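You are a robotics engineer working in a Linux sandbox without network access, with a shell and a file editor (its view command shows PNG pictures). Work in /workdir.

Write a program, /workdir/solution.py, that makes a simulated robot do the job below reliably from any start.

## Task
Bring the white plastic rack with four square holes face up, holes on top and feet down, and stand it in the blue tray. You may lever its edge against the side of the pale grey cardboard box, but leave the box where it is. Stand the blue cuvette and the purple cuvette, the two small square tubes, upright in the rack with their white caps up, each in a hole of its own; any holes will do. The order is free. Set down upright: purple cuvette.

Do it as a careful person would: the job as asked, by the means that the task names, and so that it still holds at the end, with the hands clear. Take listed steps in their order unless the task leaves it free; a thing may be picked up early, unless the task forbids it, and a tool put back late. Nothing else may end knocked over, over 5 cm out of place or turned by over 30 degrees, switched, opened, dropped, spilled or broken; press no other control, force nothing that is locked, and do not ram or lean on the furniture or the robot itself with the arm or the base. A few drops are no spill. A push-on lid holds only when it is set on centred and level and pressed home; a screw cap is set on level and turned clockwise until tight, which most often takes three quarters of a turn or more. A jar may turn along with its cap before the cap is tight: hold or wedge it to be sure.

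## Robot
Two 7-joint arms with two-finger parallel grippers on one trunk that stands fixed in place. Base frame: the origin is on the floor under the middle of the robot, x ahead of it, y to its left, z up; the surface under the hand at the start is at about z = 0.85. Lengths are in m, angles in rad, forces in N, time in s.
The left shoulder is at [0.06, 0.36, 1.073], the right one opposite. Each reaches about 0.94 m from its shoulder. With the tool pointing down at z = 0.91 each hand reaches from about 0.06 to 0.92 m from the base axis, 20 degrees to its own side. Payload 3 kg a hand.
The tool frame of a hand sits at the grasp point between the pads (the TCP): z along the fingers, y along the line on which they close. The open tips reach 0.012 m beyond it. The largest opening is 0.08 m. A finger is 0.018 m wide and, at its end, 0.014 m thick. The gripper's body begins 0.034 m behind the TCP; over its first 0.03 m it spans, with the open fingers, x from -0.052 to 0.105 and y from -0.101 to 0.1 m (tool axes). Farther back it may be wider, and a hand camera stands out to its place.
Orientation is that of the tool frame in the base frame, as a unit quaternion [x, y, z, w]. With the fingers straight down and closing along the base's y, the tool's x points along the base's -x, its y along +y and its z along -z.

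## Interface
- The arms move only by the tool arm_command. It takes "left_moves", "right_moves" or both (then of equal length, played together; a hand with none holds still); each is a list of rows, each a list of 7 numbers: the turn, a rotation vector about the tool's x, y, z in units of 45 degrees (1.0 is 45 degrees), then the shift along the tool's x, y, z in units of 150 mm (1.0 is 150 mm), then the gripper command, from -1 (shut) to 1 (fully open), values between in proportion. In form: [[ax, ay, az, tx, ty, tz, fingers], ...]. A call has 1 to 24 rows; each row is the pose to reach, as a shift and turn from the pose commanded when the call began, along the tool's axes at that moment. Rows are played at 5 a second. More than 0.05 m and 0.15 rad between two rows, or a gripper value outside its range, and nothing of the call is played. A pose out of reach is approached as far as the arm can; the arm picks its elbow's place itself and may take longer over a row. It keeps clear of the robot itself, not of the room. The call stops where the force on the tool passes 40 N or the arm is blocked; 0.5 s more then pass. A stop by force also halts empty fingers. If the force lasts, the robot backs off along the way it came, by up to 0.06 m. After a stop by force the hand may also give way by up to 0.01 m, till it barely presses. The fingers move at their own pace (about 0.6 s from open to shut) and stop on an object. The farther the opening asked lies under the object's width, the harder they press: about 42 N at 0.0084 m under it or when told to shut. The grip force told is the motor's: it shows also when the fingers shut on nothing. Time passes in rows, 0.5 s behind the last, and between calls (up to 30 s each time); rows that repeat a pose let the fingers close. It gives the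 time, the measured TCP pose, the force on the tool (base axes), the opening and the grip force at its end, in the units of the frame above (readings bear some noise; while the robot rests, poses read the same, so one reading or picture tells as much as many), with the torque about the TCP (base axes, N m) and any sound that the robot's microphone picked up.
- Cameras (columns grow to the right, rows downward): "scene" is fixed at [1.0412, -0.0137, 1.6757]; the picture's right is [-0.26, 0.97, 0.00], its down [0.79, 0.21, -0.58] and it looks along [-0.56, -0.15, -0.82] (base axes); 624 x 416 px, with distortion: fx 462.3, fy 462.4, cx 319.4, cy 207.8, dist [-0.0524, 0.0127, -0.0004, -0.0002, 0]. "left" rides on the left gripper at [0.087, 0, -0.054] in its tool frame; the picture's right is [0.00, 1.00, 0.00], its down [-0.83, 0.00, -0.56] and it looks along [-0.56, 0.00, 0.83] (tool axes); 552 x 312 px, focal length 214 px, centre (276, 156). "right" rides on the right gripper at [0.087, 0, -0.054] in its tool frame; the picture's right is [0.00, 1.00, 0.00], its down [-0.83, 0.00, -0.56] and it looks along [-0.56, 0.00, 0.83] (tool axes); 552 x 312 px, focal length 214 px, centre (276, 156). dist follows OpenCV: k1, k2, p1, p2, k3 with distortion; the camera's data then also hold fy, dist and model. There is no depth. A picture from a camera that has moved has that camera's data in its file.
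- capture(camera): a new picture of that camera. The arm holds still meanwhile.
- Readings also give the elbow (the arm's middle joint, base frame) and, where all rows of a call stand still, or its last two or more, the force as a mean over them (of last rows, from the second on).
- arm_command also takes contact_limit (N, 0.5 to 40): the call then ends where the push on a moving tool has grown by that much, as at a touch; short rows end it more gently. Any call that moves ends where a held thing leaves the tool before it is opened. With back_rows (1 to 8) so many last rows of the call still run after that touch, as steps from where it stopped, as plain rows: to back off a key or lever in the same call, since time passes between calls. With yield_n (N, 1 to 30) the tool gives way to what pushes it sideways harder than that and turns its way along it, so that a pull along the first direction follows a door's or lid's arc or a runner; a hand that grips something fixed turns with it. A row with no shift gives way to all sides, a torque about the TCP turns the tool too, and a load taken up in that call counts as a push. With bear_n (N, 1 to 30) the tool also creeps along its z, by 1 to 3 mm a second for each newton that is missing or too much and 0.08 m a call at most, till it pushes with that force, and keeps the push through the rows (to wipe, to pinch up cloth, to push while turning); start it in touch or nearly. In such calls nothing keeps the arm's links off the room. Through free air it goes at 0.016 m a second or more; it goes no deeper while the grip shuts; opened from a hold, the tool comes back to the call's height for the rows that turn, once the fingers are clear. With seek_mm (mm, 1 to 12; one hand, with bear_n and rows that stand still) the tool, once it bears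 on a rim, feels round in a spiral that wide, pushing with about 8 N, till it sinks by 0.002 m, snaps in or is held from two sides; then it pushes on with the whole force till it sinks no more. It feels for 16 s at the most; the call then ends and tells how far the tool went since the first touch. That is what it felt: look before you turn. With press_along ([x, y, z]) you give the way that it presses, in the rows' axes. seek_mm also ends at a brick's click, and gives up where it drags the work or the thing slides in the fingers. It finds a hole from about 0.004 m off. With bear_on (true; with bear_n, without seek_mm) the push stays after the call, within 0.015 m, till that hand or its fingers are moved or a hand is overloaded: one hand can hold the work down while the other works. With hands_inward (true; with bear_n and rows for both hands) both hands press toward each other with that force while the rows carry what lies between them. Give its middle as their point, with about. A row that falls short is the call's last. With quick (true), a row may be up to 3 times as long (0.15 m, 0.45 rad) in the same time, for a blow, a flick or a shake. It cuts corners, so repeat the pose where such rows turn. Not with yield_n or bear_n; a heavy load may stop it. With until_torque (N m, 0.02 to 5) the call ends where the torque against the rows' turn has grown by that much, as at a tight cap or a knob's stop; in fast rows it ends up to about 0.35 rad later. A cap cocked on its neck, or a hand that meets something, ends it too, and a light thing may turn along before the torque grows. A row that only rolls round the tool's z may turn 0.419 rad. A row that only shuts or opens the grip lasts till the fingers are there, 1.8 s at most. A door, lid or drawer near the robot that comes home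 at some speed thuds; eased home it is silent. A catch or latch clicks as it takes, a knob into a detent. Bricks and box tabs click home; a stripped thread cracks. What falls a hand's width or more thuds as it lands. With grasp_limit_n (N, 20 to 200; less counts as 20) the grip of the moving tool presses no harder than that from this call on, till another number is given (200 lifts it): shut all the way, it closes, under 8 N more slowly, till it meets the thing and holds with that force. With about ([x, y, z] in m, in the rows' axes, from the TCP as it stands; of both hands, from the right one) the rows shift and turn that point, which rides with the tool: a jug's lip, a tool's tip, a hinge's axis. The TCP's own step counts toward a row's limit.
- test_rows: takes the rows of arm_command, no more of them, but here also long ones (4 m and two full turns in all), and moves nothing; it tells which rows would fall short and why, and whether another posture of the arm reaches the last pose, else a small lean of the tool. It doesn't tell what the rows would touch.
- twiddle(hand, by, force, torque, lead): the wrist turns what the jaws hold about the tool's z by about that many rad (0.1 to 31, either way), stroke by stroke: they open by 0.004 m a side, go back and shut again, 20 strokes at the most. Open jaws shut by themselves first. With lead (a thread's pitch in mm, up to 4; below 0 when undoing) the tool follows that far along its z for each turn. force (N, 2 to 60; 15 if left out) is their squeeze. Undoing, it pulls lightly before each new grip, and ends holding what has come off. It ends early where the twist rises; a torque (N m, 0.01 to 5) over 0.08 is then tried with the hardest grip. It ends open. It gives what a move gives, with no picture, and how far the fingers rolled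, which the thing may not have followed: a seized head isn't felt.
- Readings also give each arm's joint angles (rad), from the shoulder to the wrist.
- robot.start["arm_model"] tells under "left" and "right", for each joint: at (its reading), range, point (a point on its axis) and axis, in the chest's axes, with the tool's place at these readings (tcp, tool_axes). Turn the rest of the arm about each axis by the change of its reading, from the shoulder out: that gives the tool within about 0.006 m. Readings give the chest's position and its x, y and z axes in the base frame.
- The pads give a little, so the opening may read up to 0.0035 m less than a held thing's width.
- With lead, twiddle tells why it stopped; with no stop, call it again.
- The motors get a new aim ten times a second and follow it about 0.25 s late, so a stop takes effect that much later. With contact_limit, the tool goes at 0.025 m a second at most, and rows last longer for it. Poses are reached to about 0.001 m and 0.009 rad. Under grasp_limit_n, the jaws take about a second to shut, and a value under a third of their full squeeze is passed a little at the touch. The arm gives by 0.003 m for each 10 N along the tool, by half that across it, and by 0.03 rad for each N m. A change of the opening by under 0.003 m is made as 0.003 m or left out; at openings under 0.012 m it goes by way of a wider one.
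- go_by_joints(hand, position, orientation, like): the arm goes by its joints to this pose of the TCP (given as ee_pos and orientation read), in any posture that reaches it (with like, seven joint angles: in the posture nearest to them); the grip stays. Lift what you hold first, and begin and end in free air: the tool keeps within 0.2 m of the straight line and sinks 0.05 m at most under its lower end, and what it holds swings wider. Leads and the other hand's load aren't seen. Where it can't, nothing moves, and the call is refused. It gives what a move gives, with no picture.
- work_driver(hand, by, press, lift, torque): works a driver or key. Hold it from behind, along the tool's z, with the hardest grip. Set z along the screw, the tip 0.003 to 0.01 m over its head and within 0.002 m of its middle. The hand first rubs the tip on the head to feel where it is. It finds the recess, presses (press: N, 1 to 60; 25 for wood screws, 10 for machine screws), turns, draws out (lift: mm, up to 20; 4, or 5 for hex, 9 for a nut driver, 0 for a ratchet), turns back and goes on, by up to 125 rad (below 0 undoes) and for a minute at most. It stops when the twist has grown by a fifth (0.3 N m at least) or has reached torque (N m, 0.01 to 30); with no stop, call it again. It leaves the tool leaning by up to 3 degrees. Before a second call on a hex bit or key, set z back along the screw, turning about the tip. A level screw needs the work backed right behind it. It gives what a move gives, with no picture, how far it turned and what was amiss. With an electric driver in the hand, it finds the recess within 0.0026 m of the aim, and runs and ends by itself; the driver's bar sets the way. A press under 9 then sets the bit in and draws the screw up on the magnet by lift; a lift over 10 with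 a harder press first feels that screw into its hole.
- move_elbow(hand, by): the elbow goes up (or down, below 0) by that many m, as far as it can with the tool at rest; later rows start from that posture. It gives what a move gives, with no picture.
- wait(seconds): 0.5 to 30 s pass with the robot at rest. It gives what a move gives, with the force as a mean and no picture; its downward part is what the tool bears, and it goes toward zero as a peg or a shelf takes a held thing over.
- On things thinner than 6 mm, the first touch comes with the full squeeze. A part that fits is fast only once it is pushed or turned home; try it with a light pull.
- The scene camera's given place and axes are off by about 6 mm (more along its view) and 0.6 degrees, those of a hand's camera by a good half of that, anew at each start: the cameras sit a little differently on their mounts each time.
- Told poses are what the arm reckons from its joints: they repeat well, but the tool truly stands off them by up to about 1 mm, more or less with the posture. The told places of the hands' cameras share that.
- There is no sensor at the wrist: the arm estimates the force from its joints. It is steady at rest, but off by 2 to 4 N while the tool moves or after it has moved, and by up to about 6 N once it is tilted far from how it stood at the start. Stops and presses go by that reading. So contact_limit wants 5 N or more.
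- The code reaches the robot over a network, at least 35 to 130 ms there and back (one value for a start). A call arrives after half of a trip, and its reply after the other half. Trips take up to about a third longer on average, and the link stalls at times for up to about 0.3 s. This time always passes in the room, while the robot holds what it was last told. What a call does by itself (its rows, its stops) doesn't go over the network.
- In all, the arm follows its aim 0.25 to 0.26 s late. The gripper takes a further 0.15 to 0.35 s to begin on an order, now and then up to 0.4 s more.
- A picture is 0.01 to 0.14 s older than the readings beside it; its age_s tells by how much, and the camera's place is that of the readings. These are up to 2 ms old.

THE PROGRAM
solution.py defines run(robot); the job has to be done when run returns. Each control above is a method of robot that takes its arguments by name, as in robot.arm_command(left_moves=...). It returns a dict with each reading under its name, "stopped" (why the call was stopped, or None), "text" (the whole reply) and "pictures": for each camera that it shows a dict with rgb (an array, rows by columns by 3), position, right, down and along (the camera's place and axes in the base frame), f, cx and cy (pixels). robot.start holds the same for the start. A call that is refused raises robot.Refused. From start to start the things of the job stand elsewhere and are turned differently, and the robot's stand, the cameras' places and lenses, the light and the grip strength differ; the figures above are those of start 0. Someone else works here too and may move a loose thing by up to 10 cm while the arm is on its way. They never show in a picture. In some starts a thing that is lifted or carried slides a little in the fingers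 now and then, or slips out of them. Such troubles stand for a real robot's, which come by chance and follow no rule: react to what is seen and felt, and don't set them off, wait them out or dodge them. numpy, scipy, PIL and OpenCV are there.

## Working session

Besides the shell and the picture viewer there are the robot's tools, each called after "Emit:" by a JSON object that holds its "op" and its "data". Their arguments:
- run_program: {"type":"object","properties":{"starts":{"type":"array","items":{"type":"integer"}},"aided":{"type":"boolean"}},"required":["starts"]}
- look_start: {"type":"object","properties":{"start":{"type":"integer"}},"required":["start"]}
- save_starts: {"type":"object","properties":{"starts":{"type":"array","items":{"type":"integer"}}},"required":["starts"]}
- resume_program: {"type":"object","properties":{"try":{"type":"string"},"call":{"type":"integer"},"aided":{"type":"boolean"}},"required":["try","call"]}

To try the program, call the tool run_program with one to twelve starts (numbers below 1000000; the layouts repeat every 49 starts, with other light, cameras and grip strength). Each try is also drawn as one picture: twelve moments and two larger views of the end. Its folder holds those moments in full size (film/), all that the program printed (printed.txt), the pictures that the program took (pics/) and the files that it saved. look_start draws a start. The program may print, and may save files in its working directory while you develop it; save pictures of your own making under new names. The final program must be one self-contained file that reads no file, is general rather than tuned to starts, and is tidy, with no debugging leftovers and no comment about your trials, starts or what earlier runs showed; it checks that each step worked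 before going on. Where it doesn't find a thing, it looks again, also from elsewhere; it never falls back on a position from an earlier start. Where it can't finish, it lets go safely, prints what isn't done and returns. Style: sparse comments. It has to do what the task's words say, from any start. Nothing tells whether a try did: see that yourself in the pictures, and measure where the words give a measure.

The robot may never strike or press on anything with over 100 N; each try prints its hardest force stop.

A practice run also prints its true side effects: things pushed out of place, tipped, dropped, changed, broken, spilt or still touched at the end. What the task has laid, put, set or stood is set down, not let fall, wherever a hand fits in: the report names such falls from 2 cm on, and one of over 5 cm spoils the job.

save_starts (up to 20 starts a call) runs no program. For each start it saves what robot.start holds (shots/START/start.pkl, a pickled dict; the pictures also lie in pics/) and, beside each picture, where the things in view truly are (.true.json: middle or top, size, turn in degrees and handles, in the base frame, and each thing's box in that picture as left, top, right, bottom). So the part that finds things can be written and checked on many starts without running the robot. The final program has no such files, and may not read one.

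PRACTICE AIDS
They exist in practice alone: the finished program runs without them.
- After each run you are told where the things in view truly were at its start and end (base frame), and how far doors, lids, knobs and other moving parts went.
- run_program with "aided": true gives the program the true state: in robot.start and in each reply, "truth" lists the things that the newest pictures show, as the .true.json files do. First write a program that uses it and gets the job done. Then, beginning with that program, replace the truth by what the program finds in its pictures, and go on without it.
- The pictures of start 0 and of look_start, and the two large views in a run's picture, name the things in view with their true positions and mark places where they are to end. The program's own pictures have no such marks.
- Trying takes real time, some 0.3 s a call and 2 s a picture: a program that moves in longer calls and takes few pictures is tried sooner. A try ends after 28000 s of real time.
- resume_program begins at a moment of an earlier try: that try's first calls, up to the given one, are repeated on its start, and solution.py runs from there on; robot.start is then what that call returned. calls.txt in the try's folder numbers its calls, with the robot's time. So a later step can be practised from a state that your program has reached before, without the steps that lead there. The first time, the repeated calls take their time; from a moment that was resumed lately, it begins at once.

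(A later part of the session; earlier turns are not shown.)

```bash
cd /workdir; ls runs/031_start185; grep -v "arm_command$\|capture$\|test_rows$\|move_elbow$" runs/031_start185/calls.txt | head; awk '{printf "%s:%s%s ", $1, $2, substr($4,1,1)}' runs/031_start185/calls.txt | fold -w 220; echo; ls runs/031_start185/pics | grep png | tr '\n' ' '; head -c 700 runs/031_start185/pics/$(ls runs/031_start185/pics | grep json | sed -n 8p)
```

```text
calls.txt
film
film.png
pics
printed.txt
solution.py
131 207.3 s go_by_joints
150 233.1 s go_by_joints
1:1.6a 2:1.8t 3:5.0a 4:5.2t 5:6.9a 6:7.0c 7:7.2t 8:9.2a 9:9.4c 10:9.6t 11:14.0a 12:14.9a 13:15.0c 14:15.2t 15:18.0a 16:18.1c 17:24.7t 18:27.1a 19:27.2c 20:27.5t 21:31.1a 22:31.2c 23:32.2t 24:34.0a 25:34.1c 26:37.3a 27:38
.1a 28:39.9a 29:41.5a 30:41.7c 31:42.2t 32:46.4a 33:48.2a 34:48.3c 35:50.4t 36:55.2a 37:58.9a 38:59.0c 39:61.8a 40:62.6a 41:63.5a 42:65.3a 43:67.1a 44:68.7a 45:68.9t 46:73.5a 47:73.7c 48:75.4t 49:78.0a 50:80.0a 51:81.7m 
52:82.9a 53:83.0c 54:86.3a 55:87.1a 56:87.9a 57:88.0c 58:91.1a 59:92.9a 60:93.7a 61:95.5a 62:97.2a 63:97.3c 64:97.6t 65:100.1a 66:103.7a 67:104.0t 68:108.2a 69:109.0a 70:109.1c 71:109.9t 72:111.3a 73:111.5c 74:112.7a 75:
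115.5a 76:116.3a 77:117.1a 78:119.5a 79:121.2a 80:121.3c 81:121.5t 82:124.0a 83:127.6a 84:131.8a 85:134.7a 86:134.9c 87:136.1a 88:136.9a 89:137.8a 90:137.9c 91:143.5a 92:144.9a 93:145.7a 94:147.6a 95:149.3a 96:149.5c 97:
150.2t 98:154.7a 99:154.8c 100:155.7a 101:158.5a 102:159.9a 103:161.8a 104:163.4a 105:163.5c 106:163.8t 107:167.2a 108:167.3c 109:170.4a 110:170.6c 111:172.3a 112:173.1a 113:178.2a 114:180.3a 115:181.1a 116:183.0a 117:18
4.6a 118:184.8t 119:188.4a 120:188.5c 121:188.7t 122:191.2a 123:191.4c 124:191.6t 125:194.0a 126:194.1c 127:194.6t 128:197.2a 129:200.3a 130:201.9a 131:207.3g 132:208.0t 133:212.2a 134:213.2a 135:213.3c 136:215.3a 137:21
5.5t 138:218.0a 139:219.7a 140:219.8c 141:220.0t 142:222.4a 143:222.6c 144:222.8t 145:225.2a 146:225.4c 147:225.8t 148:229.8a 149:230.8a 150:233.1g 151:233.8t 152:237.9a 153:242.3a 154:242.4c 155:246.1a 156:247.9a 157:24
9.5a 158:249.6c 159:249.8t 160:253.3a 161:257.3a 162:261.6a 163:265.0a 164:265.1c 165:266.4a 166:267.2a 167:268.1a 168:268.2c 169:273.1a 170:275.0a 171:275.8a 172:277.6a 173:279.3a 174:279.4c 175:279.9t 176:283.2a 177:28
4.7a 178:284.8c 179:285.7a 180:288.5a 181:289.3a 182:290.1a 183:292.4a 184:294.0a 185:294.1c 186:294.4t 187:297.0a 188:297.1c 189:299.5a 190:300.3a 191:301.1a 192:301.3c 193:302.2a 194:303.0a 195:308.2a 196:310.0a 197:31
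0.8a 198:312.7a 199:314.3a 200:314.5t 201:316.7a 202:316.8c 203:317.1t 204:319.5a 205:319.6c 206:319.8t 207:322.3a 208:322.4c 209:322.7t 210:326.4a 211:328.0a 212:328.9a 
000_left.png 000_right.png 000_scene.png 007_right.png 010_right.png 015_right.png 018_right.png 022_right.png 026_right.png 029_right.png 035_right.png 040_right.png 045_right.png 057_left.png 064_left.png 069_left.png 076_left.png 085_right.png 088_right.png 096_right.png 104_right.png 108_right.png 115_right.png 119_right.png 126_right.png 129_right.png 131_right.png 143_right.png 146_right.png 150_right.png 160_right.png 166_right.png 169_right.png 172_right.png 181_right.png 186_right.png 193_right.png 197_right.png 204_right.png 208_right.png 216_right.png 219_right.png 223_right.png 234_right.png 237_right.png 240_right.png {"position": [0.6359, -0.3105, 0.9925], "right": [-0.7658, -0.643, -0.0043], "down": [-0.5328, 0.6308, 0.564], "along": [-0.36, 0.4342, -0.8257], "f": 214.0, "cx": 276.0, "cy": 156.0, "age_s": 0.036}
```

View /workdir/runs/031_start185/film.png

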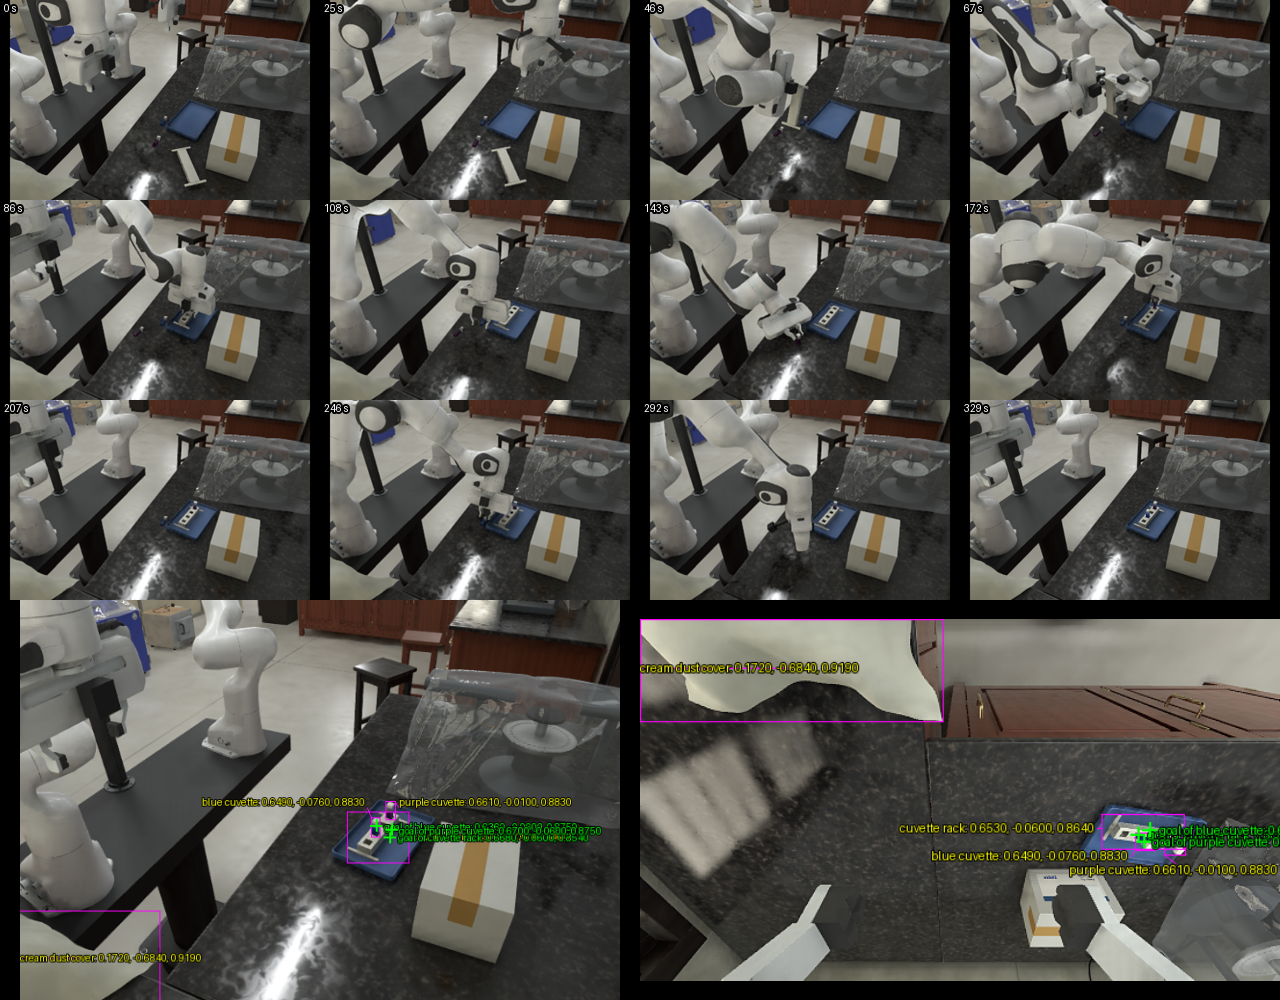

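```bash
cd /workdir && md5sum solution.py dev/final_v2.py && wc -l solution.py && ls && ls tries 2>/dev/null | tail -20
```

```text
c31869d52e3e2b1dcf3d91604e88e616  solution.py
c31869d52e3e2b1dcf3d91604e88e616  dev/final_v2.py
1679 solution.py
__pycache__
dev
parts
pics
runs
shots
solution.py
start0
```

```bash
cd /workdir && ls runs | tail -14 && ls runs/031_start185 && cat runs/031_start185/printed.txt && cut -c1-170 runs/031_start185/calls.txt | head -230
```

```text
029_start145
030_start139
031_start146
031_start147
031_start154
031_start160
031_start163
031_start170
031_start173
031_start179
031_start181
031_start185
031_start188
031_start192
calls.txt
film
film.png
pics
printed.txt
solution.py
Setback: the blue is not seen where it was
Done: the rack stands in the tray with both cuvettes in it.
1 1.6 s arm_command
2 1.8 s test_rows
3 5.0 s arm_command
4 5.2 s test_rows
5 6.9 s arm_command
6 7.0 s capture
7 7.2 s test_rows
8 9.2 s arm_command
9 9.4 s capture
10 9.6 s test_rows
11 14.0 s arm_command
12 14.9 s arm_command
13 15.0 s capture
14 15.2 s test_rows
15 18.0 s arm_command
16 18.1 s capture
17 24.7 s test_rows
18 27.1 s arm_command
19 27.2 s capture
20 27.5 s test_rows
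21 31.1 s arm_command
22 31.2 s capture
23 32.2 s test_rows
24 34.0 s arm_command
25 34.1 s capture
26 37.3 s arm_command
27 38.1 s arm_command
28 39.9 s arm_command
29 41.5 s arm_command
30 41.7 s capture
31 42.2 s test_rows
32 46.4 s arm_command
33 48.2 s arm_command
34 48.3 s capture
35 50.4 s test_rows
36 55.2 s arm_command
37 58.9 s arm_command
38 59.0 s capture
39 61.8 s arm_command
40 62.6 s arm_command
41 63.5 s arm_command
42 65.3 s arm_command
43 67.1 s arm_command
44 68.7 s arm_command
45 68.9 s test_rows
46 73.5 s arm_command
47 73.7 s capture
48 75.4 s test_rows
49 78.0 s arm_command
50 80.0 s arm_command
51 81.7 s move_elbow
52 82.9 s arm_command
53 83.0 s capture
54 86.3 s arm_command
55 87.1 s arm_command
56 87.9 s arm_command
57 88.0 s capture
58 91.1 s arm_command
59 92.9 s arm_command
60 93.7 s arm_command
61 95.5 s arm_command
62 97.2 s arm_command
63 97.3 s capture
64 97.6 s test_rows
65 100.1 s arm_command
66 103.7 s arm_command
67 104.0 s test_rows
68 108.2 s arm_command
69 109.0 s arm_command
70 109.1 s capture
71 109.9 s test_rows
72 111.3 s arm_command
73 111.5 s capture
74 112.7 s arm_command
75 115.5 s arm_command
76 116.3 s arm_command
77 117.1 s arm_command
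78 119.5 s arm_command
79 121.2 s arm_command
80 121.3 s capture
81 121.5 s test_rows
82 124.0 s arm_command
83 127.6 s arm_command
84 131.8 s arm_command
85 134.7 s arm_command
86 134.9 s capture
87 136.1 s arm_command
88 136.9 s arm_command
89 137.8 s arm_command
90 137.9 s capture
91 143.5 s arm_command
92 144.9 s arm_command
93 145.7 s arm_command
94 147.6 s arm_command
95 149.3 s arm_command
96 149.5 s capture
97 150.2 s test_rows
98 154.7 s arm_command
99 154.8 s capture
100 155.7 s arm_command
101 158.5 s arm_command
102 159.9 s arm_command
103 161.8 s arm_command
104 163.4 s arm_command
105 163.5 s capture
106 163.8 s test_rows
107 167.2 s arm_command
108 167.3 s capture
109 170.4 s arm_command
110 170.6 s capture
111 172.3 s arm_command
112 173.1 s arm_command
113 178.2 s arm_command
114 180.3 s arm_command
115 181.1 s arm_command
116 183.0 s arm_command
117 184.6 s arm_command
118 184.8 s test_rows
119 188.4 s arm_command
120 188.5 s capture
121 188.7 s test_rows
122 191.2 s arm_command
123 191.4 s capture
124 191.6 s test_rows
125 194.0 s arm_command
126 194.1 s capture
127 194.6 s test_rows
128 197.2 s arm_command
129 200.3 s arm_command
130 201.9 s arm_command
131 207.3 s go_by_joints
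132 208.0 s test_rows
133 212.2 s arm_command
134 213.2 s arm_command
135 213.3 s capture
136 215.3 s arm_command
137 215.5 s test_rows
138 218.0 s arm_command
139 219.7 s arm_command
140 219.8 s capture
141 220.0 s test_rows
142 222.4 s arm_command
143 222.6 s capture
144 222.8 s test_rows
145 225.2 s arm_command
146 225.4 s capture
147 225.8 s test_rows
148 229.8 s arm_command
149 230.8 s arm_command
150 233.1 s go_by_joints
151 233.8 s test_rows
152 237.9 s arm_command
153 242.3 s arm_command
154 242.4 s capture
155 246.1 s arm_command
156 247.9 s arm_command
157 249.5 s arm_command
158 249.6 s capture
159 249.8 s test_rows
160 253.3 s arm_command
161 257.3 s arm_command
162 261.6 s arm_command
163 265.0 s arm_command
164 265.1 s capture
165 266.4 s arm_command
166 267.2 s arm_command
167 268.1 s arm_command
168 268.2 s capture
169 273.1 s arm_command
170 275.0 s arm_command
171 275.8 s arm_command
172 277.6 s arm_command
173 279.3 s arm_command
174 279.4 s capture
175 279.9 s test_rows
176 283.2 s arm_command
177 284.7 s arm_command
178 284.8 s capture
179 285.7 s arm_command
180 288.5 s arm_command
181 289.3 s arm_command
182 290.1 s arm_command
183 292.4 s arm_command
184 294.0 s arm_command
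185 294.1 s capture
186 294.4 s test_rows
187 297.0 s arm_command
188 297.1 s capture
189 299.5 s arm_command
190 300.3 s arm_command
191 301.1 s arm_command
192 301.3 s capture
193 302.2 s arm_command
194 303.0 s arm_command
195 308.2 s arm_command
196 310.0 s arm_command
197 310.8 s arm_command
198 312.7 s arm_command
199 314.3 s arm_command
200 314.5 s test_rows
201 316.7 s arm_command
202 316.8 s capture
203 317.1 s test_rows
204 319.5 s arm_command
205 319.6 s capture
206 319.8 s test_rows
207 322.3 s arm_command
208 322.4 s capture
209 322.7 s test_rows
210 326.4 s arm_command
211 328.0 s arm_command
212 328.9 s arm_command
```

```bash
cd /workdir && wc -l parts/*.py && cat parts/e_*.py 2>/dev/null | head -420
```

```text
  126 parts/a_geo.py
  121 parts/b_shapes.py
  148 parts/c_vision.py
  302 parts/d_scene.py
  112 parts/e_arm.py
  241 parts/f_hands.py
  629 parts/g_job.py
 1679 total


# ---------------------------------------------------------------- the arms

DOWN = np.diag([-1.0, 1.0, -1.0])
LINK_RADIUS = 0.075
ELBOW_LEVEL = 1.25
TWISTED = 1.2
STRAIGHT, NEARLY_STRAIGHT = 0.55, 0.72
TURN_WEIGHT = np.repeat([1, 0.3], 3)


def pointing(point, yaw=0.0, tilt=0.0):
    """The tool at a point, turned by yaw about the vertical and tilted forward, in degrees."""
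    return frame(rot(rad(yaw) * Z) @ rot(-rad(tilt) * Y) @ DOWN, point)


def yaw_and_lean(T):
    lean = swing(-Z, T[..., :3, 2])
    twist = np.swapaxes(lean, -1, -2) @ T[..., :3, :3] @ DOWN
    return np.arctan2(twist[..., 1, 0], twist[..., 0, 0]), (rotvec(lean)[..., None, :] @ twist)[..., 0, :]


def between(A, B, shares, long_way=False):
    """Poses from A to B that turn about the vertical, the short or the long way, while their lean changes evenly."""
    (yaw, lean), (end_yaw, end_lean) = yaw_and_lean(A), yaw_and_lean(B)
    turn = (end_yaw - yaw + np.pi) % (2 * np.pi) - np.pi
    if long_way:
        turn -= np.copysign(2 * np.pi, turn)
    s = np.asarray(shares)[:, None]
    R = rot((yaw + s * turn) * Z) @ rot(lean + s * (end_lean - lean)) @ DOWN
    return frame(R, A[:3, 3] + s * (B[:3, 3] - A[:3, 3]))


def spaced(start, path, step, turn):
    """The path with poses added or left out, so that rows are about evenly long."""
    path = np.concatenate([start[None], path])
    steps = change(path[:-1], path[1:])
    lengths = np.maximum(np.maximum(norm(steps[:, :3]) / step, norm(steps[:, 3:]) / turn), 1e-9)
    ends = np.cumsum(lengths)
    at = np.linspace(0, ends[-1], int(ends[-1]) + 2)[1:]
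    i = np.minimum(np.searchsorted(ends, at), len(ends) - 1)
    return nudged(path[i], steps[i] * (1 - (ends[i] - at) / lengths[i])[:, None])


class Arm:
    """The kinematics of one arm, for many postures at a time."""

    def __init__(self, model, chest):
        self.at, self.limits = np.array(model["at"]), np.array(model["range"])
        self.limits[3, 0] = max(self.limits[3, 0], STRAIGHT)
        self.points = apply(chest, np.array(model["point"]))
        self.axes = unit(np.array(model["axis"]) @ chest[:3, :3].T)
        self.tool = chest @ frame(rot(rotvec(np.array(model["tool_axes"]).T)), model["tcp"])

    def forward(self, q):
        turns = rot((q - self.at)[..., None] * self.axes)
        moves = frame(turns, self.points - (turns @ self.points[..., None])[..., 0])
        for i in range(1, 7):
            moves[:, i] = moves[:, i - 1] @ moves[:, i]
        R = moves[..., :3, :3]
        points = (R @ self.points[..., None])[..., 0] + moves[..., :3, 3]
        return moves[:, 6] @ self.tool, points, (R @ self.axes[..., None])[..., 0]

    def solve(self, goals, q, rounds, ease, lift):
        """Takes the least steps from postures q toward the goals, as the robot does; the postures and their margins.
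        ease draws the joints off their ends, lift raises a low elbow."""
        low, high = self.limits.T
        for _ in range(rounds):
            tool, points, axes = self.forward(q)
            miss = change(tool, goals) * TURN_WEIGHT
            miss *= np.minimum(1, 0.12 / np.maximum(norm(miss), 1e-9))[:, None]
            J = np.concatenate([np.cross(axes, tool[:, None, :3, 3] - points), axes], 2) * TURN_WEIGHT
            wish = ease * (np.maximum(low + 0.4 - q, 0) - np.maximum(q - high + 0.4, 0))
            raising = np.cross(axes[:, :3], points[:, None, 3] - points[:, :3])[..., 2]
            wish[:, :3] += lift * raising * np.maximum(ELBOW_LEVEL - points[:, 3, 2:], 0)
            rest, moved = miss - np.sum(J * wish[..., None], 1), q
            for _ in range(2):
                stuck = (moved < low) & (q < low + 0.01) | (moved > high) & (q > high - 0.01)
                give = np.where(stuck, 0.01, 1.0)[..., None] * J
                step = give @ np.linalg.solve(np.swapaxes(J, 1, 2) @ give + 2e-4 * np.eye(6), rest[..., None])
                moved = q + wish + step[..., 0]
            q = np.clip(moved, low, high)
        room = np.minimum(q - low, high - q)
        room[:, 5] = np.minimum(room[:, 5], np.abs(q[:, 5]) + 0.1)
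        room[:, 6] += 0.1
        return q, np.where(norm(change(self.forward(q)[0], goals) * TURN_WEIGHT) < 0.004, room.min(1), -1)

    def reach(self, goals):
        """An easy posture for each goal, and how far it stays from the joints' ends (below 0: out of reach)."""
        away = goals[:, :3, 3] - 0.2 * goals[:, :3, 2] - self.points[0]
        q = np.tile([0, 0.1, 0, 2.0, 0, 1.2, 0], (len(goals), 1))
        q[:, 0] = np.arctan2(away[:, 1], away[:, 0]) * self.axes[0, 2]
        roll = (yaw_and_lean(goals)[0] - yaw_and_lean(self.forward(q)[0])[0]) * -self.axes[0, 2]
        middle = self.limits[6].mean()
        q[:, 6] = (roll - middle + np.pi) % (2 * np.pi) - np.pi + middle
        q, margin = self.solve(goals, np.clip(q, *self.limits.T), 22, 0.4, 3.2)
        return q, np.minimum(margin, q[:, 3] - NEARLY_STRAIGHT)

    def follow(self, paths, q, lift=3.2):
        """The postures and their margins along several paths of equal length."""
        q, postures, margins = np.tile(q, (len(paths), 1)), [], []
        for k in range(paths.shape[1]):
            q, margin = self.solve(paths[:, k], q, 3, 0, lift)
            postures.append(q)
            margins.append(margin)
        return np.stack(postures, 1), np.stack(margins, 1)

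    def link_gaps(self, q, obstacles):
        points = self.forward(q.reshape(-1, 7))[1]
        links = points[:, None, 3] + np.linspace(0, 1, 5)[:, None] * (points[:, None, 4] - points[:, None, 3])
        return (distances(links, obstacles).min(1) - LINK_RADIUS).reshape(q.shape[:-1])
```

```bash
cd /workdir && cat parts/f_hands.py
```

```text
# ---------------------------------------------------------------- moving

PARKED = {"left": pointing((0.35, 0.45, 1.3)), "right": pointing((0.38, -0.46, 1.22))}
BENCH = (frame(p=(0.6, 0, TABLE)), block(1500, 1500, (-100, 0))[None])
SIDE_COUNTER = (frame(p=(0.45, -0.47, TABLE)), block((-800, 0), (-600, 0), (0, 220))[None])
TRUNK = (np.eye(4), block(130, 220, (0, 1100))[None])
INSTRUMENT = [(np.eye(4), block((0, 800), (110, 600), (0, 285))),
              (frame(rot(-0.38 * X)), block((0, 800), (0, 200), (0, 300)))]
OPEN = 0.08

Load = namedtuple("Load", "name grip opening")


def other(hand):
    return "left" if hand == "right" else "right"


def backed(tool, by):
    return shifted(tool, -by * tool[..., :3, 2])


def bonus(value, enough):
    return np.minimum(value / enough, 1)


def near(A, B, shift, turn):
    step = change(A, B)
    return (norm(step[..., :3]) < shift) & (norm(step[..., 3:]) < turn)


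class Hands:
    """The robot's two hands: what they hold, where they can go and how they get there."""

    def __init__(self, robot, scene):
        self.robot, self.scene, self.now = robot, scene, robot.start
        chest = frame(np.array(self.now["chest axes"]).T, self.now["chest position"])
        self.arms = {hand: Arm(self.now["arm_model"][hand], chest) for hand in PARKED}
        self.opening = {hand: OPEN for hand in PARKED}
        self.held = {}
        self.shunned = []
        self.instrument = frame(p=(0.47, 0.1, TABLE))

    def tool(self, hand):
        return frame(Rotation.from_quat(self.now[hand + "_orientation"]).as_matrix(), self.now[hand + "_ee_pos"])

    def width(self, hand):
        return self.now[hand + "_width"]

    def joints(self, hand):
        return np.array(self.now[hand + "_joint angles"])

    def view(self, hand, reply):
        return View(hand, reply["pictures"][hand], self.tool(hand), self.width(hand))

    def capture(self, hand):
        return self.view(hand, self.robot.capture(camera=hand))

    def command(self, control, **arguments):
        """Runs one of the robot's controls and checks the grips; why it stopped early, or None."""
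        try:
            self.now = control(**arguments)
        except self.robot.Refused as refusal:
            raise Setback(f"the robot refuses a move: {refusal}")
        for hand, load in list(self.held.items()):
            if self.width(hand) < thickness(load.name, load.grip) - 0.004 or self.now[hand + "_finger_force"] < 2:
                self.opening[hand] = self.held.pop(hand).opening
                raise Slip(f"the {load.name} has left the fingers", self.tool(hand)[:3, 3])
        return self.now["stopped"]

    def rows(self, hand, base, path):
        local = inv(base) @ path
        turns = rotvec(local[:, :3, :3])
        for before, turn in zip(turns, turns[1:]):
            if norm(turn - before) > np.pi:
                turn -= 2 * np.pi * unit(turn)
        fingers = np.full(len(path), np.clip(self.opening[hand] / 0.04 - 1, -1, 1))
        return np.column_stack([turns / rad(45), local[:, :3, 3] / 0.15, fingers])

    def play(self, hand, path, **options):
        base = self.tool(hand)
        while len(path):
            rows = self.rows(hand, base, path[:24])
            rows = rows[:max(1, np.cumprod(norm(rows[:, :3]) < 3.6).sum())]
            stopped = self.command(self.robot.arm_command, **{hand + "_moves": rows.tolist()}, **options)
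            if stopped:
                return stopped
            base, path = path[len(rows) - 1], path[len(rows):]
        return None

    def slide(self, hand, goal, step=0.02, **options):
        return self.play(hand, spaced(self.tool(hand), goal[None], step, 0.1), **options)

    def trim(self, hand, goal, within=0.0007):
        for _ in range(2):
            if not near(self.tool(hand), goal, within, 8 * within) and self.slide(hand, goal):
                break
        if not near(self.tool(hand), goal, 0.004, 0.05):
            raise Setback("the hand falls short of its goal")

    def approach(self, hand, goal):
        """Moves slowly, ready to stop at a touch."""
        if not self.slide(hand, goal, 0.005, contact_limit=9):
            self.trim(hand, goal)
        elif not near(self.tool(hand), goal, 0.003, 0.05):
            raise Setback("the hand met something on its way")

    def set_fingers(self, hand, opening, **options):
        self.opening[hand] = opening
        for _ in range(3):
            if not self.play(hand, np.array([self.tool(hand)] * 4), **options):
                break

    def floors(self):
        tray = [(self.scene.pose["tray"], SHAPES["tray"].solids[:1])] if "tray" in self.scene.pose else []
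        return [BENCH] + tray

    def obstacles(self, hand, without=(), alone=False):
        """The things, the instrument at the left, what stands on the counter at the right, and the other hand."""
        things = [(T, SHAPES[n].solids[n == "tray":]) for n, T in self.scene.pose.items() if n not in without]
        instrument = [(self.instrument @ place, solid[None]) for place, solid in INSTRUMENT]
        alone = alone or other(hand) in self.held and self.held[other(hand)].name in without
        partner = [] if alone else [(self.tool(other(hand)), self.bulk(other(hand))[0][1])]
        return things + instrument + [SIDE_COUNTER, TRUNK] + partner

    def bulk(self, hand, opening=None, load=None):
        """The blocks of a hand, and of a load, each with their pose in the tool's frame."""
        parts = [(np.eye(4), np.vstack([PALM, finger_blocks(self.width(hand) if opening is None else opening)]))]
        return parts + ([(load.grip, SHAPES[load.name].solids)] if load else [])

    def rate(self, hand, tools, opening, obstacles, spare=1):
        """How good each pose is for closing or opening the fingers there; -inf where it is not possible."""
        merit = np.full(len(tools), -np.inf)
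        fingers, palm_room = finger_blocks(opening), 0.002 + 0.003 * spare
        palm_gap = gaps(tools, PALM, obstacles + self.floors())
        i = np.flatnonzero((palm_gap > palm_room) & (gaps(tools, fingers, self.floors()) > 0))
        way = np.array([backed(tools[i], by) for by in (0, 0.015, 0.03, 0.05)])
        finger_gap = gaps(way, fingers, obstacles).min(0)
        palm_gap = np.minimum(palm_gap[i], gaps(way[2:], PALM, obstacles + self.floors()).min(0))
        free = (finger_gap > 0.0015 * spare) & (palm_gap > palm_room)
        i, finger_gap, palm_gap = i[free], finger_gap[free], palm_gap[free]
        if len(i):
            q, margin = self.arms[hand].reach(tools[i])
            link_gap = self.arms[hand].link_gaps(q, obstacles + [BENCH])
            value = bonus(finger_gap, 0.008) + 2 * bonus(palm_gap, 0.02) + bonus(margin, 0.4) + bonus(link_gap, 0.05)
            value -= sum(near(failed, tools[i], 0.012, 0.25) for failed in self.shunned)
            merit[i] = np.where((margin > 0.03 + 0.05 * spare) & (link_gap > 0.005 * spare), value, -np.inf)
        return merit

    def route(self, hand, start, q, goal, then, bulk, obstacles):
        """A clear way from start to goal from which the poses in then are in reach: path and last posture, or None."""
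        paths, costs = [], []
        low, high = start[2, 3], goal[2, 3]
        for long_way in (False, True):
            line = between(start, goal, np.linspace(0, 1, 33), long_way)
            across = between(start, goal, np.clip(np.linspace(-1 / 6, 7 / 6, 33), 0, 1), long_way)
            paths.append(line)
            costs.append(0.4 * long_way)
            for rise, (path, knee) in itertools.product((0, 0.03, 0.07, 0.12, 0.19), ((across, 4), (line, 9))):
                path, top = path.copy(), max(low, high) + rise
                path[:, 2, 3] = np.interp(np.arange(33), (0, knee, 32 - knee, 32), (low, top, top, high))
                paths.append(path)
                costs.append(0.4 * long_way + 0.05 + 3 * rise * len(bulk))
        paths, obstacles = np.array(paths), obstacles + self.floors()
        gap = np.min([gaps(paths @ place, blocks, obstacles) for place, blocks in bulk], 0)
        clear = (gap.min(1) > min(0.012, gap[0, 0] - 0.001, gap[0, -1] - 0.001)) & (gap[0, -1] > 0.001)
        if not clear.any():
            return None
        paths, costs, gap = paths[clear], np.array(costs)[clear], gap[clear]
        postures, margins = self.arms[hand].follow(np.concatenate([paths, np.tile(then, (len(paths), 1, 1, 1))], 1), q)
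        link_gap = self.arms[hand].link_gaps(postures, obstacles)
        merit = 3 * bonus(gap, 0.04).mean(1) + 2 * bonus(gap.min(1), 0.025) + bonus(margins.min(1), 0.2) - costs
        merit -= 0.3 * np.abs(postures[:, -1, 2])
        merit[(margins[:, 2:].min(1) < 0) | (margins[:, 32:].min(1) < 0.02) | (link_gap[:, 2:].min(1) < 0)] = -np.inf
        best = np.argmax(merit)
        return (paths[best, 1:], postures[best, -1]) if np.isfinite(merit[best]) else None

    def in_reach(self, hand, path):
        path = path[np.unique(np.linspace(0, len(path) - 1, 24).round().astype(int))]
        try:
            reply = self.robot.test_rows(**{hand + "_moves": self.rows(hand, self.tool(hand), path).tolist()})
        except self.robot.Refused:
            return False
        return "fall short" not in reply["text"]

    def way_to(self, hand, goal, then=None, opening=None):
        """A path from where the hand is to the goal, which the robot confirms to be in reach, or None."""
        then = goal[None] if then is None else then
        found = self.route(hand, self.tool(hand), self.joints(hand), goal, then,
                           self.bulk(hand, opening, self.held.get(hand)), self.obstacles(hand))
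        return found[0] if found and self.in_reach(hand, np.concatenate([found[0], then])) else None

    def lift_elbow(self, hand):
        """Raises a low elbow as far as the arm allows; the room that is left under it."""
        height = self.now[hand + "_elbow"][2]
        if height < ELBOW_LEVEL - 0.02:
            self.command(self.robot.move_elbow, hand=hand, by=ELBOW_LEVEL + 0.03 - height)
        return distances(np.array([self.now[hand + "_elbow"]]), self.obstacles(hand, alone=True))[0] - LINK_RADIUS

    def go(self, hand, path):
        """Plays a path in stretches, the shorter the less room the elbow has and the faster it would sink."""
        arm, (step, turn) = self.arms[hand], (0.02, 0.1) if hand in self.held else (0.035, 0.13)
        rest, room = spaced(self.tool(hand), path, step, turn), self.lift_elbow(hand)
        while len(rest):
            heights = arm.forward(arm.follow(rest[None, :23], self.joints(hand), 0)[0][0])[1][:, 3, 2]
            high = np.cumprod(heights > min(ELBOW_LEVEL - 0.04, heights[0] - 0.025)).sum()
            count = int(max(min(room / 0.012, high), 3))
            stopped, rest = self.play(hand, spaced(self.tool(hand), rest[:count], step, turn)), rest[count:]
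            if stopped:
                raise Setback(f"the arm was stopped: {stopped}")
            before, room = room, self.lift_elbow(hand)
            if room < min(before - 0.003, -0.015):
                raise Setback("the elbow comes too low")
        self.trim(hand, path[-1], 0.002)

    def travel(self, hand, goal):
        path = self.way_to(hand, goal, opening=max(self.opening[hand], self.width(hand)))
        if path is not None:
            self.go(hand, path)
        return path is not None

    def rise(self, hand, height):
        tool = self.tool(hand)
        if tool[2, 3] < height - 0.005:
            self.slide(hand, shifted(tool, (height - tool[2, 3]) * Z))

    def park(self, hand, afresh=False):
        """Takes a hand out of the way; afresh also brings the arm back into its easiest posture, if it can."""
        goal = PARKED[hand]
        parked = near(self.tool(hand), goal, 0.02, 0.05) or self.travel(hand, goal)
        if not parked:
            self.rise(hand, 1.25)
        easy = self.arms[hand].reach(goal[None])[0][0]
        if not parked or afresh and np.abs(easy - self.joints(hand)).max() > 0.3:
            try:
                self.command(self.robot.go_by_joints, hand=hand, position=goal[:3, 3].tolist(), like=easy.tolist(),
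                             orientation=Rotation.from_matrix(goal[:3, :3]).as_quat().tolist())
            except Setback as setback:
                if not parked or isinstance(setback, Slip):
                    raise
```

```bash
cd /workdir && sed -n 1,330p parts/g_job.py
```

```text
# ---------------------------------------------------------------- the job

VANTAGES = [[pointing((0.47, -0.17, 1.2)), pointing((0.52, -0.02, 1.2), -50),
             pointing((0.62, -0.36, 1.17), 90), pointing((0.74, -0.17, 1.17), 160)],
            [pointing((0.6, -0.2, 1.08), 170), pointing((0.48, -0.28, 1.08), 100),
             pointing((0.5, -0.42, 1.1)), pointing((0.42, -0.1, 1.08), -10)],
            [pointing((0.72, -0.02, 1.17), 20), pointing((0.82, -0.1, 1.15), 120),
             pointing((0.8, -0.42, 1.12), 90), pointing((0.68, -0.42, 1.1), 20)]]
HOVER = 0.055
LIFT = {"tray": 0.035, "bench": 0.035, "hole": 0.06, "air": 0.0}
GRIP_FORCE = {"rack": 40, "purple": 28, "blue": 28}
PAD_GIVE = 6e-5
SEEN = 0.5


def yawed(R, angles):
    return rot(np.outer(rad(angles), Z)) @ R


def overlooking(point, yaw, height):
    """The tool at a height over the bench, from where its camera looks at a point aslant."""
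    tool = pointing((point[0], point[1], TABLE + height), yaw)
    return shifted(tool, (0.84 * height - 0.042) * tool[:3, 0])


def down_and_away(place):
    return np.array([place, backed(place, HOVER)])


def snags(tools):
    """Whether a cuvette's cap would lie along an edge or a groove of the pads, where it can jam."""
    reach = apply(tools, corners(finger_blocks(0)[:1]))[..., 0].max(-1)
    return (reach > CAP_BLOCK[0] - CAP_BLOCK[3] - 0.002) & (np.abs(tools[:, 0, [0, 2]]).max(1) > np.cos(rad(12)))


def suits(kind, grips, spare):
    """How well each grip suits a kind of destination."""
    if kind == "hole":
        lean = np.arccos(np.clip(-grips[:, 2, 0], -1, 1))
        return np.where(lean < rad(40 - 14 * spare), -2 * lean - 60 * np.abs(grips[:, 2, 3] - 0.009), -np.inf)
    return np.where((grips[:, 2, 2] > 0.3) | (kind != "air"), 0, -np.inf)


class Job:
    def __init__(self, robot):
        self.scene = Scene()
        self.hands = Hands(robot, self.scene)
        self.first_view = self.hands.view("left", robot.start)
        self.near_edge = None
        self.focus = None
        self.aim = None
        self.doubted = {}
        self.to_bench = False
        self.patience = 28

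    # ------------------------------------------------------------ the state of things

    def hole_of(self, name):
        return self.scene.hole_under(self.scene.pose[name]) if name in self.scene.pose else None

    def seated(self):
        return [name for name in TUBES if self.hole_of(name) is not None]

    def rack_done(self):
        pose = self.scene.pose
        if "rack" not in pose or "tray" not in pose:
            return False
        inside = apply(inv(pose["tray"]) @ pose["rack"], SHAPES["rack"].corners)
        return pose["rack"][2, 2] > np.cos(rad(3)) and (np.abs(inside[:, :2]) < (0.108, 0.068)).all()

    def undone(self):
        return ["rack"] * (not self.rack_done()) + [name for name in TUBES if name not in self.seated()]

    def in_hands(self):
        return [load.name for load in self.hands.held.values()]

    def missing(self):
        return [name for name in SHAPES if name not in self.scene.pose and name not in self.in_hands()]

    def put(self, name, T):
        """Notes a thing's new pose; cuvettes in the rack go along with it."""
        pose = self.scene.pose
        if name in ("rack", "tray") and name in pose and T[:3, 0] @ pose[name][:3, 0] < 0:
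            T = T @ frame(rot(np.pi * Z))
        for rider in self.seated() if name == "rack" else ():
            pose[rider] = T @ inv(pose[name]) @ pose[rider]
        pose[name] = levelled(T) if name in TUBES else T

    # ------------------------------------------------------------ looking

    def picture(self, hand):
        """Takes a picture, measures from it how the hand's load sits, and blanks the load out of it."""
        view, held = self.hands.capture(hand), self.hands.held
        if hand in held:
            fit = self.scene.in_hand(held[hand].name, held[hand].grip, view)
            if fit.share > 0.45:
                held[hand] = held[hand]._replace(grip=fit.pose)
            seen = inv(self.scene.camera(view)) @ view.tool @ held[hand].grip
            view.free = view.without(view.free, SHAPES[held[hand].name].solids, seen, 0.001)
        return view

    def look(self, hand, wanted=None):
        """Measures the wanted thing in a new picture, and follows any other that has been moved."""
        scene, view = self.scene, self.picture(hand)
        for name in [n for n in SHAPES if n in scene.pose and n not in self.in_hands()]:
            share, count = scene.quality(name, scene.pose[name], [view])
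            if name != wanted and (share > 0.25 or count < 40 or name in self.seated()):
                continue
            fit = scene.refit(name, view)
            if fit.share < 0.7 or fit.count < 15:
                found = scene.seek(name, [view])
                if found and found.share > max(0.72, fit.share + 0.1) and found.count > 40:
                    fit = found if scene.is_flat(name, found.pose) else fit
            if fit.share > (SEEN if name == wanted else 0.7) and fit.count >= 15:
                self.put(name, fit.pose)
            elif name == wanted and norm(self.doubted.get(name, 0) - scene.pose[name][:3, 3]) > 0.005:
                self.doubted[name] = scene.pose[name][:3, 3]
                raise Setback(f"the {name} is not seen where it was", self.doubted[name])

    def identify(self, views):
        """Fits each thing to the views, or searches them for it; the names of those that they show."""
        scene, shown, rough = self.scene, set(), self.near_edge is None
        for name in [n for n in SHAPES if n not in self.in_hands()]:
            fit = scene.settle(name, scene.pose[name], views) if name in scene.pose else Fit(None, 0, 100)
            if fit.count < 40:
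                continue
            if fit.share < 0.7:
                found = scene.seek(name, views)
                if found and found.count >= 60 and found.share > max(0.35 if rough else 0.6, fit.share + 0.08):
                    fit = found
            if fit.share > (0.35 if rough else SEEN):
                self.put(name, fit.pose)
                shown.add(name)
                if rough and name != "tray":
                    scene.calibrate(views)
            elif name not in ("box", "tray"):
                scene.pose.pop(name, None)
        return shown

    def views_from(self, hand, vantages, most):
        """Pictures from the first reachable pose of each vantage."""
        views = []
        for poses in vantages:
            if len(views) < most and any(self.hands.travel(hand, pose) for pose in poses):
                views.append(self.picture(hand))
        return views

    def around(self, point):
        yaws = np.array([15, 75, 135, 180, -35, -90]) + self.scene.random.uniform(-15, 15)
        return [[overlooking(point, yaw, height) for height in (0.13, 0.2, 0.3)] for yaw in yaws]

    def rounds(self):
        """The vantages of each round of a survey, and how many pictures it takes."""
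        if self.focus is not None:
            yield self.around(self.focus), 3
        for number, poses in enumerate(VANTAGES):
            yield [[pose] for pose in poses], 4
            if number == 0 and "tray" in self.scene.pose:
                yield self.around(self.scene.pose["tray"][:3, 3]), 5

    def survey(self):
        """Looks closely at the place in doubt, then from other sides while a thing is missing; the names shown."""
        hands, shown = self.hands, set()
        hand = next(iter(hands.held), "right")
        if self.near_edge is None:
            hands.rise("left", PARKED["left"][2, 3])
        hands.park(other(hand))
        if not hands.held:
            hands.opening[hand] = OPEN
        for vantages, most in self.rounds():
            views = self.views_from(hand, vantages, most)
            if len(views) < 2 and not hands.held:
                hands.park(hand, afresh=True)
                views = self.views_from(hand, vantages, most)
            if len(views) >= 2:
                shown |= self.identify(views)
                if self.near_edge is None and not {"box", "tray"} & set(self.missing()):
                    self.calibrate(views)
            if hands.held or shown and not self.missing():
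                break
        if self.near_edge is None:
            raise Setback("not found: " + ", ".join(self.missing()))
        return shown

    def calibrate(self, views):
        """Fits the cameras' mounts, with two close views added, and lays out the room to work in."""
        scene, hands = self.scene, self.hands
        hands.instrument = frame(p=scene.pose["box"][:3, 3] * (1, 1, 0) + (-0.25, 0.315, TABLE))
        name = next(n for n in ("purple", "blue", "rack", "tray") if n in scene.pose)
        over = scene.pose[name][:3, 3] * (1, 1, 0) + (TABLE + 0.09) * Z
        scene.calibrate(views + self.views_from("right", [[pointing(over, yaw)] for yaw in (130, 20)], 2))
        scene.calibrate([self.first_view], trust=True)
        self.near_edge = float(np.clip(scene.pose["box"][0, 3] - 0.26, 0.44, 0.6))

    # ------------------------------------------------------------ where things can go

    def on_bench(self, name, turns, height, room, close_to):
        """Poses at the best free spots of the bench, and the liking of each."""
        grid = np.meshgrid(self.near_edge + np.arange(0, 0.2, 0.03), np.arange(-0.43, -0.02, 0.03), [TABLE + 0.01])
        points = np.stack(grid, -1).reshape(-1, 3)
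        things = [(T, SHAPES[n].solids + np.repeat([0, 0.05 * (n == "box")], 3))
                  for n, T in self.scene.pose.items() if n != name]
        space = distances(points, things)
        liking = bonus(space, room + 0.04) * 2 - 2 - 3 * norm(points[:, :2] - close_to[:2])
        best = np.argsort(-np.where(space > room, liking, -np.inf))[:min(10, np.sum(space > room))]
        spots = points[best, None] * (1, 1, 0) + (TABLE + height) * Z
        return frame(turns[None], spots).reshape(-1, 4, 4), np.repeat(liking[best], len(turns))

    def in_tray(self):
        offsets = np.array([(x, y, 0.006) for x in (-0.015, 0, 0.015) for y in (-0.015, 0, 0.015)])
        targets = self.scene.pose["tray"] @ frame(yawed(np.eye(3), (0, 180))[:, None], offsets).reshape(-1, 4, 4)
        targets[:, 2, 3] = TRAY_FLOOR + RACK_TOP
        far = norm(targets[:, :2, 3] - self.hands.arms["right"].points[0, :2])
        from_box = distances(targets[:, :3, 3], [(self.scene.pose["box"], SHAPES["box"].solids)])
        liking = 2 * bonus(from_box, 0.13) - 15 * np.maximum(far - 0.72, 0) - np.tile(12 * norm(offsets[:, :2]), 2)
        tubes = [(T, SHAPES[n].solids) for n, T in self.scene.pose.items() if n in TUBES]
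        space = gaps(targets, SHAPES["rack"].solids, tubes)
        return targets[space > 0.025], liking[space > 0.025]

    def in_holes(self, name):
        taken = [self.hole_of(tube) for tube in self.seated() if tube != name]
        holes = [hole for hole in range(len(HOLES)) if hole not in taken]
        targets = self.scene.pose["rack"] @ SEATS[holes, None] @ frame(rot(np.outer(rad([0, 90, 180, 270]), X)))
        targets = targets.reshape(-1, 4, 4)
        liking = np.repeat([-0.4 * any(abs(hole - t) == 1 for t in taken) for hole in holes], 4)
        liking = liking - 8 * np.maximum(self.near_edge - 0.05 - targets[:, 0, 3], 0)
        loose = [(T, SHAPES[n].solids) for n, T in self.scene.pose.items() if n in TUBES and n != name]
        free = gaps(shifted(targets, 0.01 * Z), SHAPES[name].solids, loose) > 0.003
        return targets[free], liking[free]

    def in_air(self):
        """The rack on end between the arms, with its holes toward the left one."""
        upright = np.array([np.column_stack([s * Z, s * X, Y]) for s in (1, -1)])
        turns = np.concatenate([yawed(R, (-20, 0, 20)) for R in upright])
        points = np.array([(self.near_edge + x, y, z) for x in (-0.05, 0) for y in (-0.28, -0.2)
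                           for z in (0.98, 1.02, 1.07)])
        targets = frame(turns[None], points[:, None]).reshape(-1, 4, 4)
        things = self.hands.obstacles("left", ["rack"], alone=True)
        takers = np.array([targets @ frame(R, -R @ PAD) for R in yawed(DOWN, (0, 180))])
        liking = self.hands.rate("left", takers.reshape(-1, 4, 4), 0.05, things).reshape(2, -1).max(0)
        good = np.isfinite(liking) & (gaps(targets, SHAPES["rack"].solids, things) > 0.02)
        return targets[good], (liking - targets[:, :3, 3] @ (8, 0, 5))[good]

    def destinations(self, hand, name, T, detour):
        """Where a thing, now at T, may go next, the best first: kind, target poses, liking of each."""
        here, yaws = T[:3, 3], np.arange(0, 360, 30)
        if name == "rack":
            yield ("tray",) + self.in_tray()
            if detour or T[2, 2] < 0.99:
                yield ("bench",) + self.on_bench(name, yawed(np.eye(3), yaws), RACK_TOP, 0.09, here)
            if hand == "right":
                yield ("air",) + self.in_air()
            if detour:
                yield ("bench",) + self.on_bench(name, yawed(DOWN, yaws), RACK_TOP, 0.09, here)
        else:
            if self.rack_done():
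                yield ("hole",) + self.in_holes(name)
            if detour or T[2, 0] < 0.99 or here[2] > TABLE + TUBE_END + 0.002:
                yield ("bench",) + self.on_bench(name, yawed(CAP_UP, yaws), TUBE_END, 0.05, here)
            if detour:
                turns = np.concatenate([yawed(rot(rad(roll) * X), (90, 135, 180, -90)) for roll in (0, 90, 180, 270)])
                targets, liking = self.on_bench(name, turns, TUBE_SIDE, 0.06, np.array([self.near_edge, -0.24]))
                yield "bench", targets, liking + targets[:, 1, 0] + self.scene.random.uniform(0, 0.7, len(liking))

    # ------------------------------------------------------------ planning a transfer

    def square_grasps(self, name, lengthwise):
        """Tool poses, their liking and the width to grasp; the fingers close on the sides of a thing,
        or lengthwise: on a cuvette's ends or on a foot of the rack."""
        T = self.scene.pose[name]
        if name == "rack" and lengthwise:
            width, points = 0.0075, SIGNS[::2] * (0.072, 0.029, 0.00765)
            sides, liking = yawed(np.eye(3), (90, -90)), np.zeros(len(points))
        elif name == "rack":
            width, points = 0.032, np.outer([0, -0.017, 0.017, -0.034, 0.034, -0.048, 0.048], X)
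            sides, liking = rot(np.outer(rad([0, 180]), X)), -12 * norm(points)
        elif lengthwise:
            width, points = 2 * TUBE_END, np.outer([0, -0.003, 0.003, -0.005, 0.005], Y)
            sides, liking = yawed(np.eye(3), (90, -90)), -100 * norm(points)
        else:
            width, points = 2 * TUBE_SIDE, np.outer([0.017, 0.02, 0.004, -0.004, -0.012], X)
            sides, liking = rot(np.outer(rad([0, 90, 180, 270]), X)), np.array([0, -0.1, -0.1, -0.2, -0.4])
        R = (T[:3, :3] @ sides[:, None] @ rot(np.outer(rad(np.arange(0, 360, 5)), Y))).reshape(-1, 3, 3)
        R = R[R[:, 2, 2] < (0.3 if name in self.in_hands() else -0.3)]
        depth = PAD + 0.002 * Z * (name == "rack" and not lengthwise)
        tools = frame(R[None], apply(T, points)[:, None] - R @ depth).reshape(-1, 4, 4)
        askew = np.arccos(np.minimum(np.abs(tools[:, :3, 2] @ T[:3, :3]).max(1), 1))
        liking = np.repeat(liking, len(R)) - 1.2 * askew
        if name == "rack":
            liking += 1.5 * bonus(norm(apply(inv(T) @ tools, CAMERA[None])[:, 0, 1:]), 0.055)
        return tools, liking, width

    def grasps(self, hand, name, lengthwise, loosely):
        """Possible grasps as tool poses, openings and merits; loose ones are higher up, aside or askew,
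        for a thing that is hemmed in and turns into line as the fingers shut."""
        T, obstacles, random = self.scene.pose[name], self.hands.obstacles(hand), self.scene.random
        tools, liking, width = self.square_grasps(name, lengthwise)
        raised = np.zeros(len(tools))
        if loosely and len(tools):
            i = random.integers(len(tools), size=6000)
            widest = (0.007, 0.003 + width / 10, 0, 0.3, 0.2, 0.25 if lengthwise else 0.6)
            step = random.triangular(-1, 0, 1, (len(i), 6)) * widest
            raised = random.uniform(0, 0.007, len(i))
            tools = tools[i] @ nudged(np.eye(4), step)
            liking = liking[i] - 100 * norm(step[:, :3]) - 3 * norm(step[:, 3:])
        lowest = apply(tools, corners(finger_blocks(width + 0.016)))[:, :, 2].min(1)
        lift = np.maximum(self.scene.floor(T[:3, 3]) + 0.0012 - lowest, raised)
        tools, liking = shifted(tools, lift[:, None] * Z), liking - 100 * lift
        openings = width + np.array([0.018, 0.008])
        room = np.max([gaps(tools, finger_blocks(opening), obstacles) for opening in openings], 0)
        kept = np.flatnonzero((lift < 0.0075) & (room > 0.001) & ~(snags(inv(T) @ tools) & (name in TUBES)))
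        kept = kept[np.argsort(-liking[kept] - bonus(room[kept], 0.008))[:1200]]
        merits = np.array([self.hands.rate(hand, tools[kept], opening, obstacles, 0.7 if loosely else 1)
                           for opening in openings]) + liking[kept]
        good = np.isfinite(merits.max(0))
        return tools[kept][good], openings[merits.argmax(0)][good], merits.max(0)[good]

    def rate_places(self, hand, name, kind, grips, opening, targets, spare):
        """The merit and the tool's pose for leaving a thing, held in each of the grips, at each target."""
        tools = targets[None] @ inv(grips)[:, None]
        lowest = apply(tools, corners(finger_blocks(opening)))[..., 2].min(-1)
        lift = np.maximum(apply(targets, SHAPES[name].corners)[..., 2].min(-1) + 0.0018 - lowest, 0)
        tools = shifted(tools, np.minimum(lift, 0.005 - 0.004 * spare)[..., None] * Z)
        merits = self.hands.rate(hand, tools.reshape(-1, 4, 4), opening, self.hands.obstacles(hand, [name]), spare)
        return merits.reshape(lift.shape) - 100 * lift + suits(kind, grips, spare)[:, None], tools

    def plan_pick(self, hand, name, detour=False):
        """A grasp from which a thing can be brought a step on: the path to it, its pose and opening, or None."""
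```

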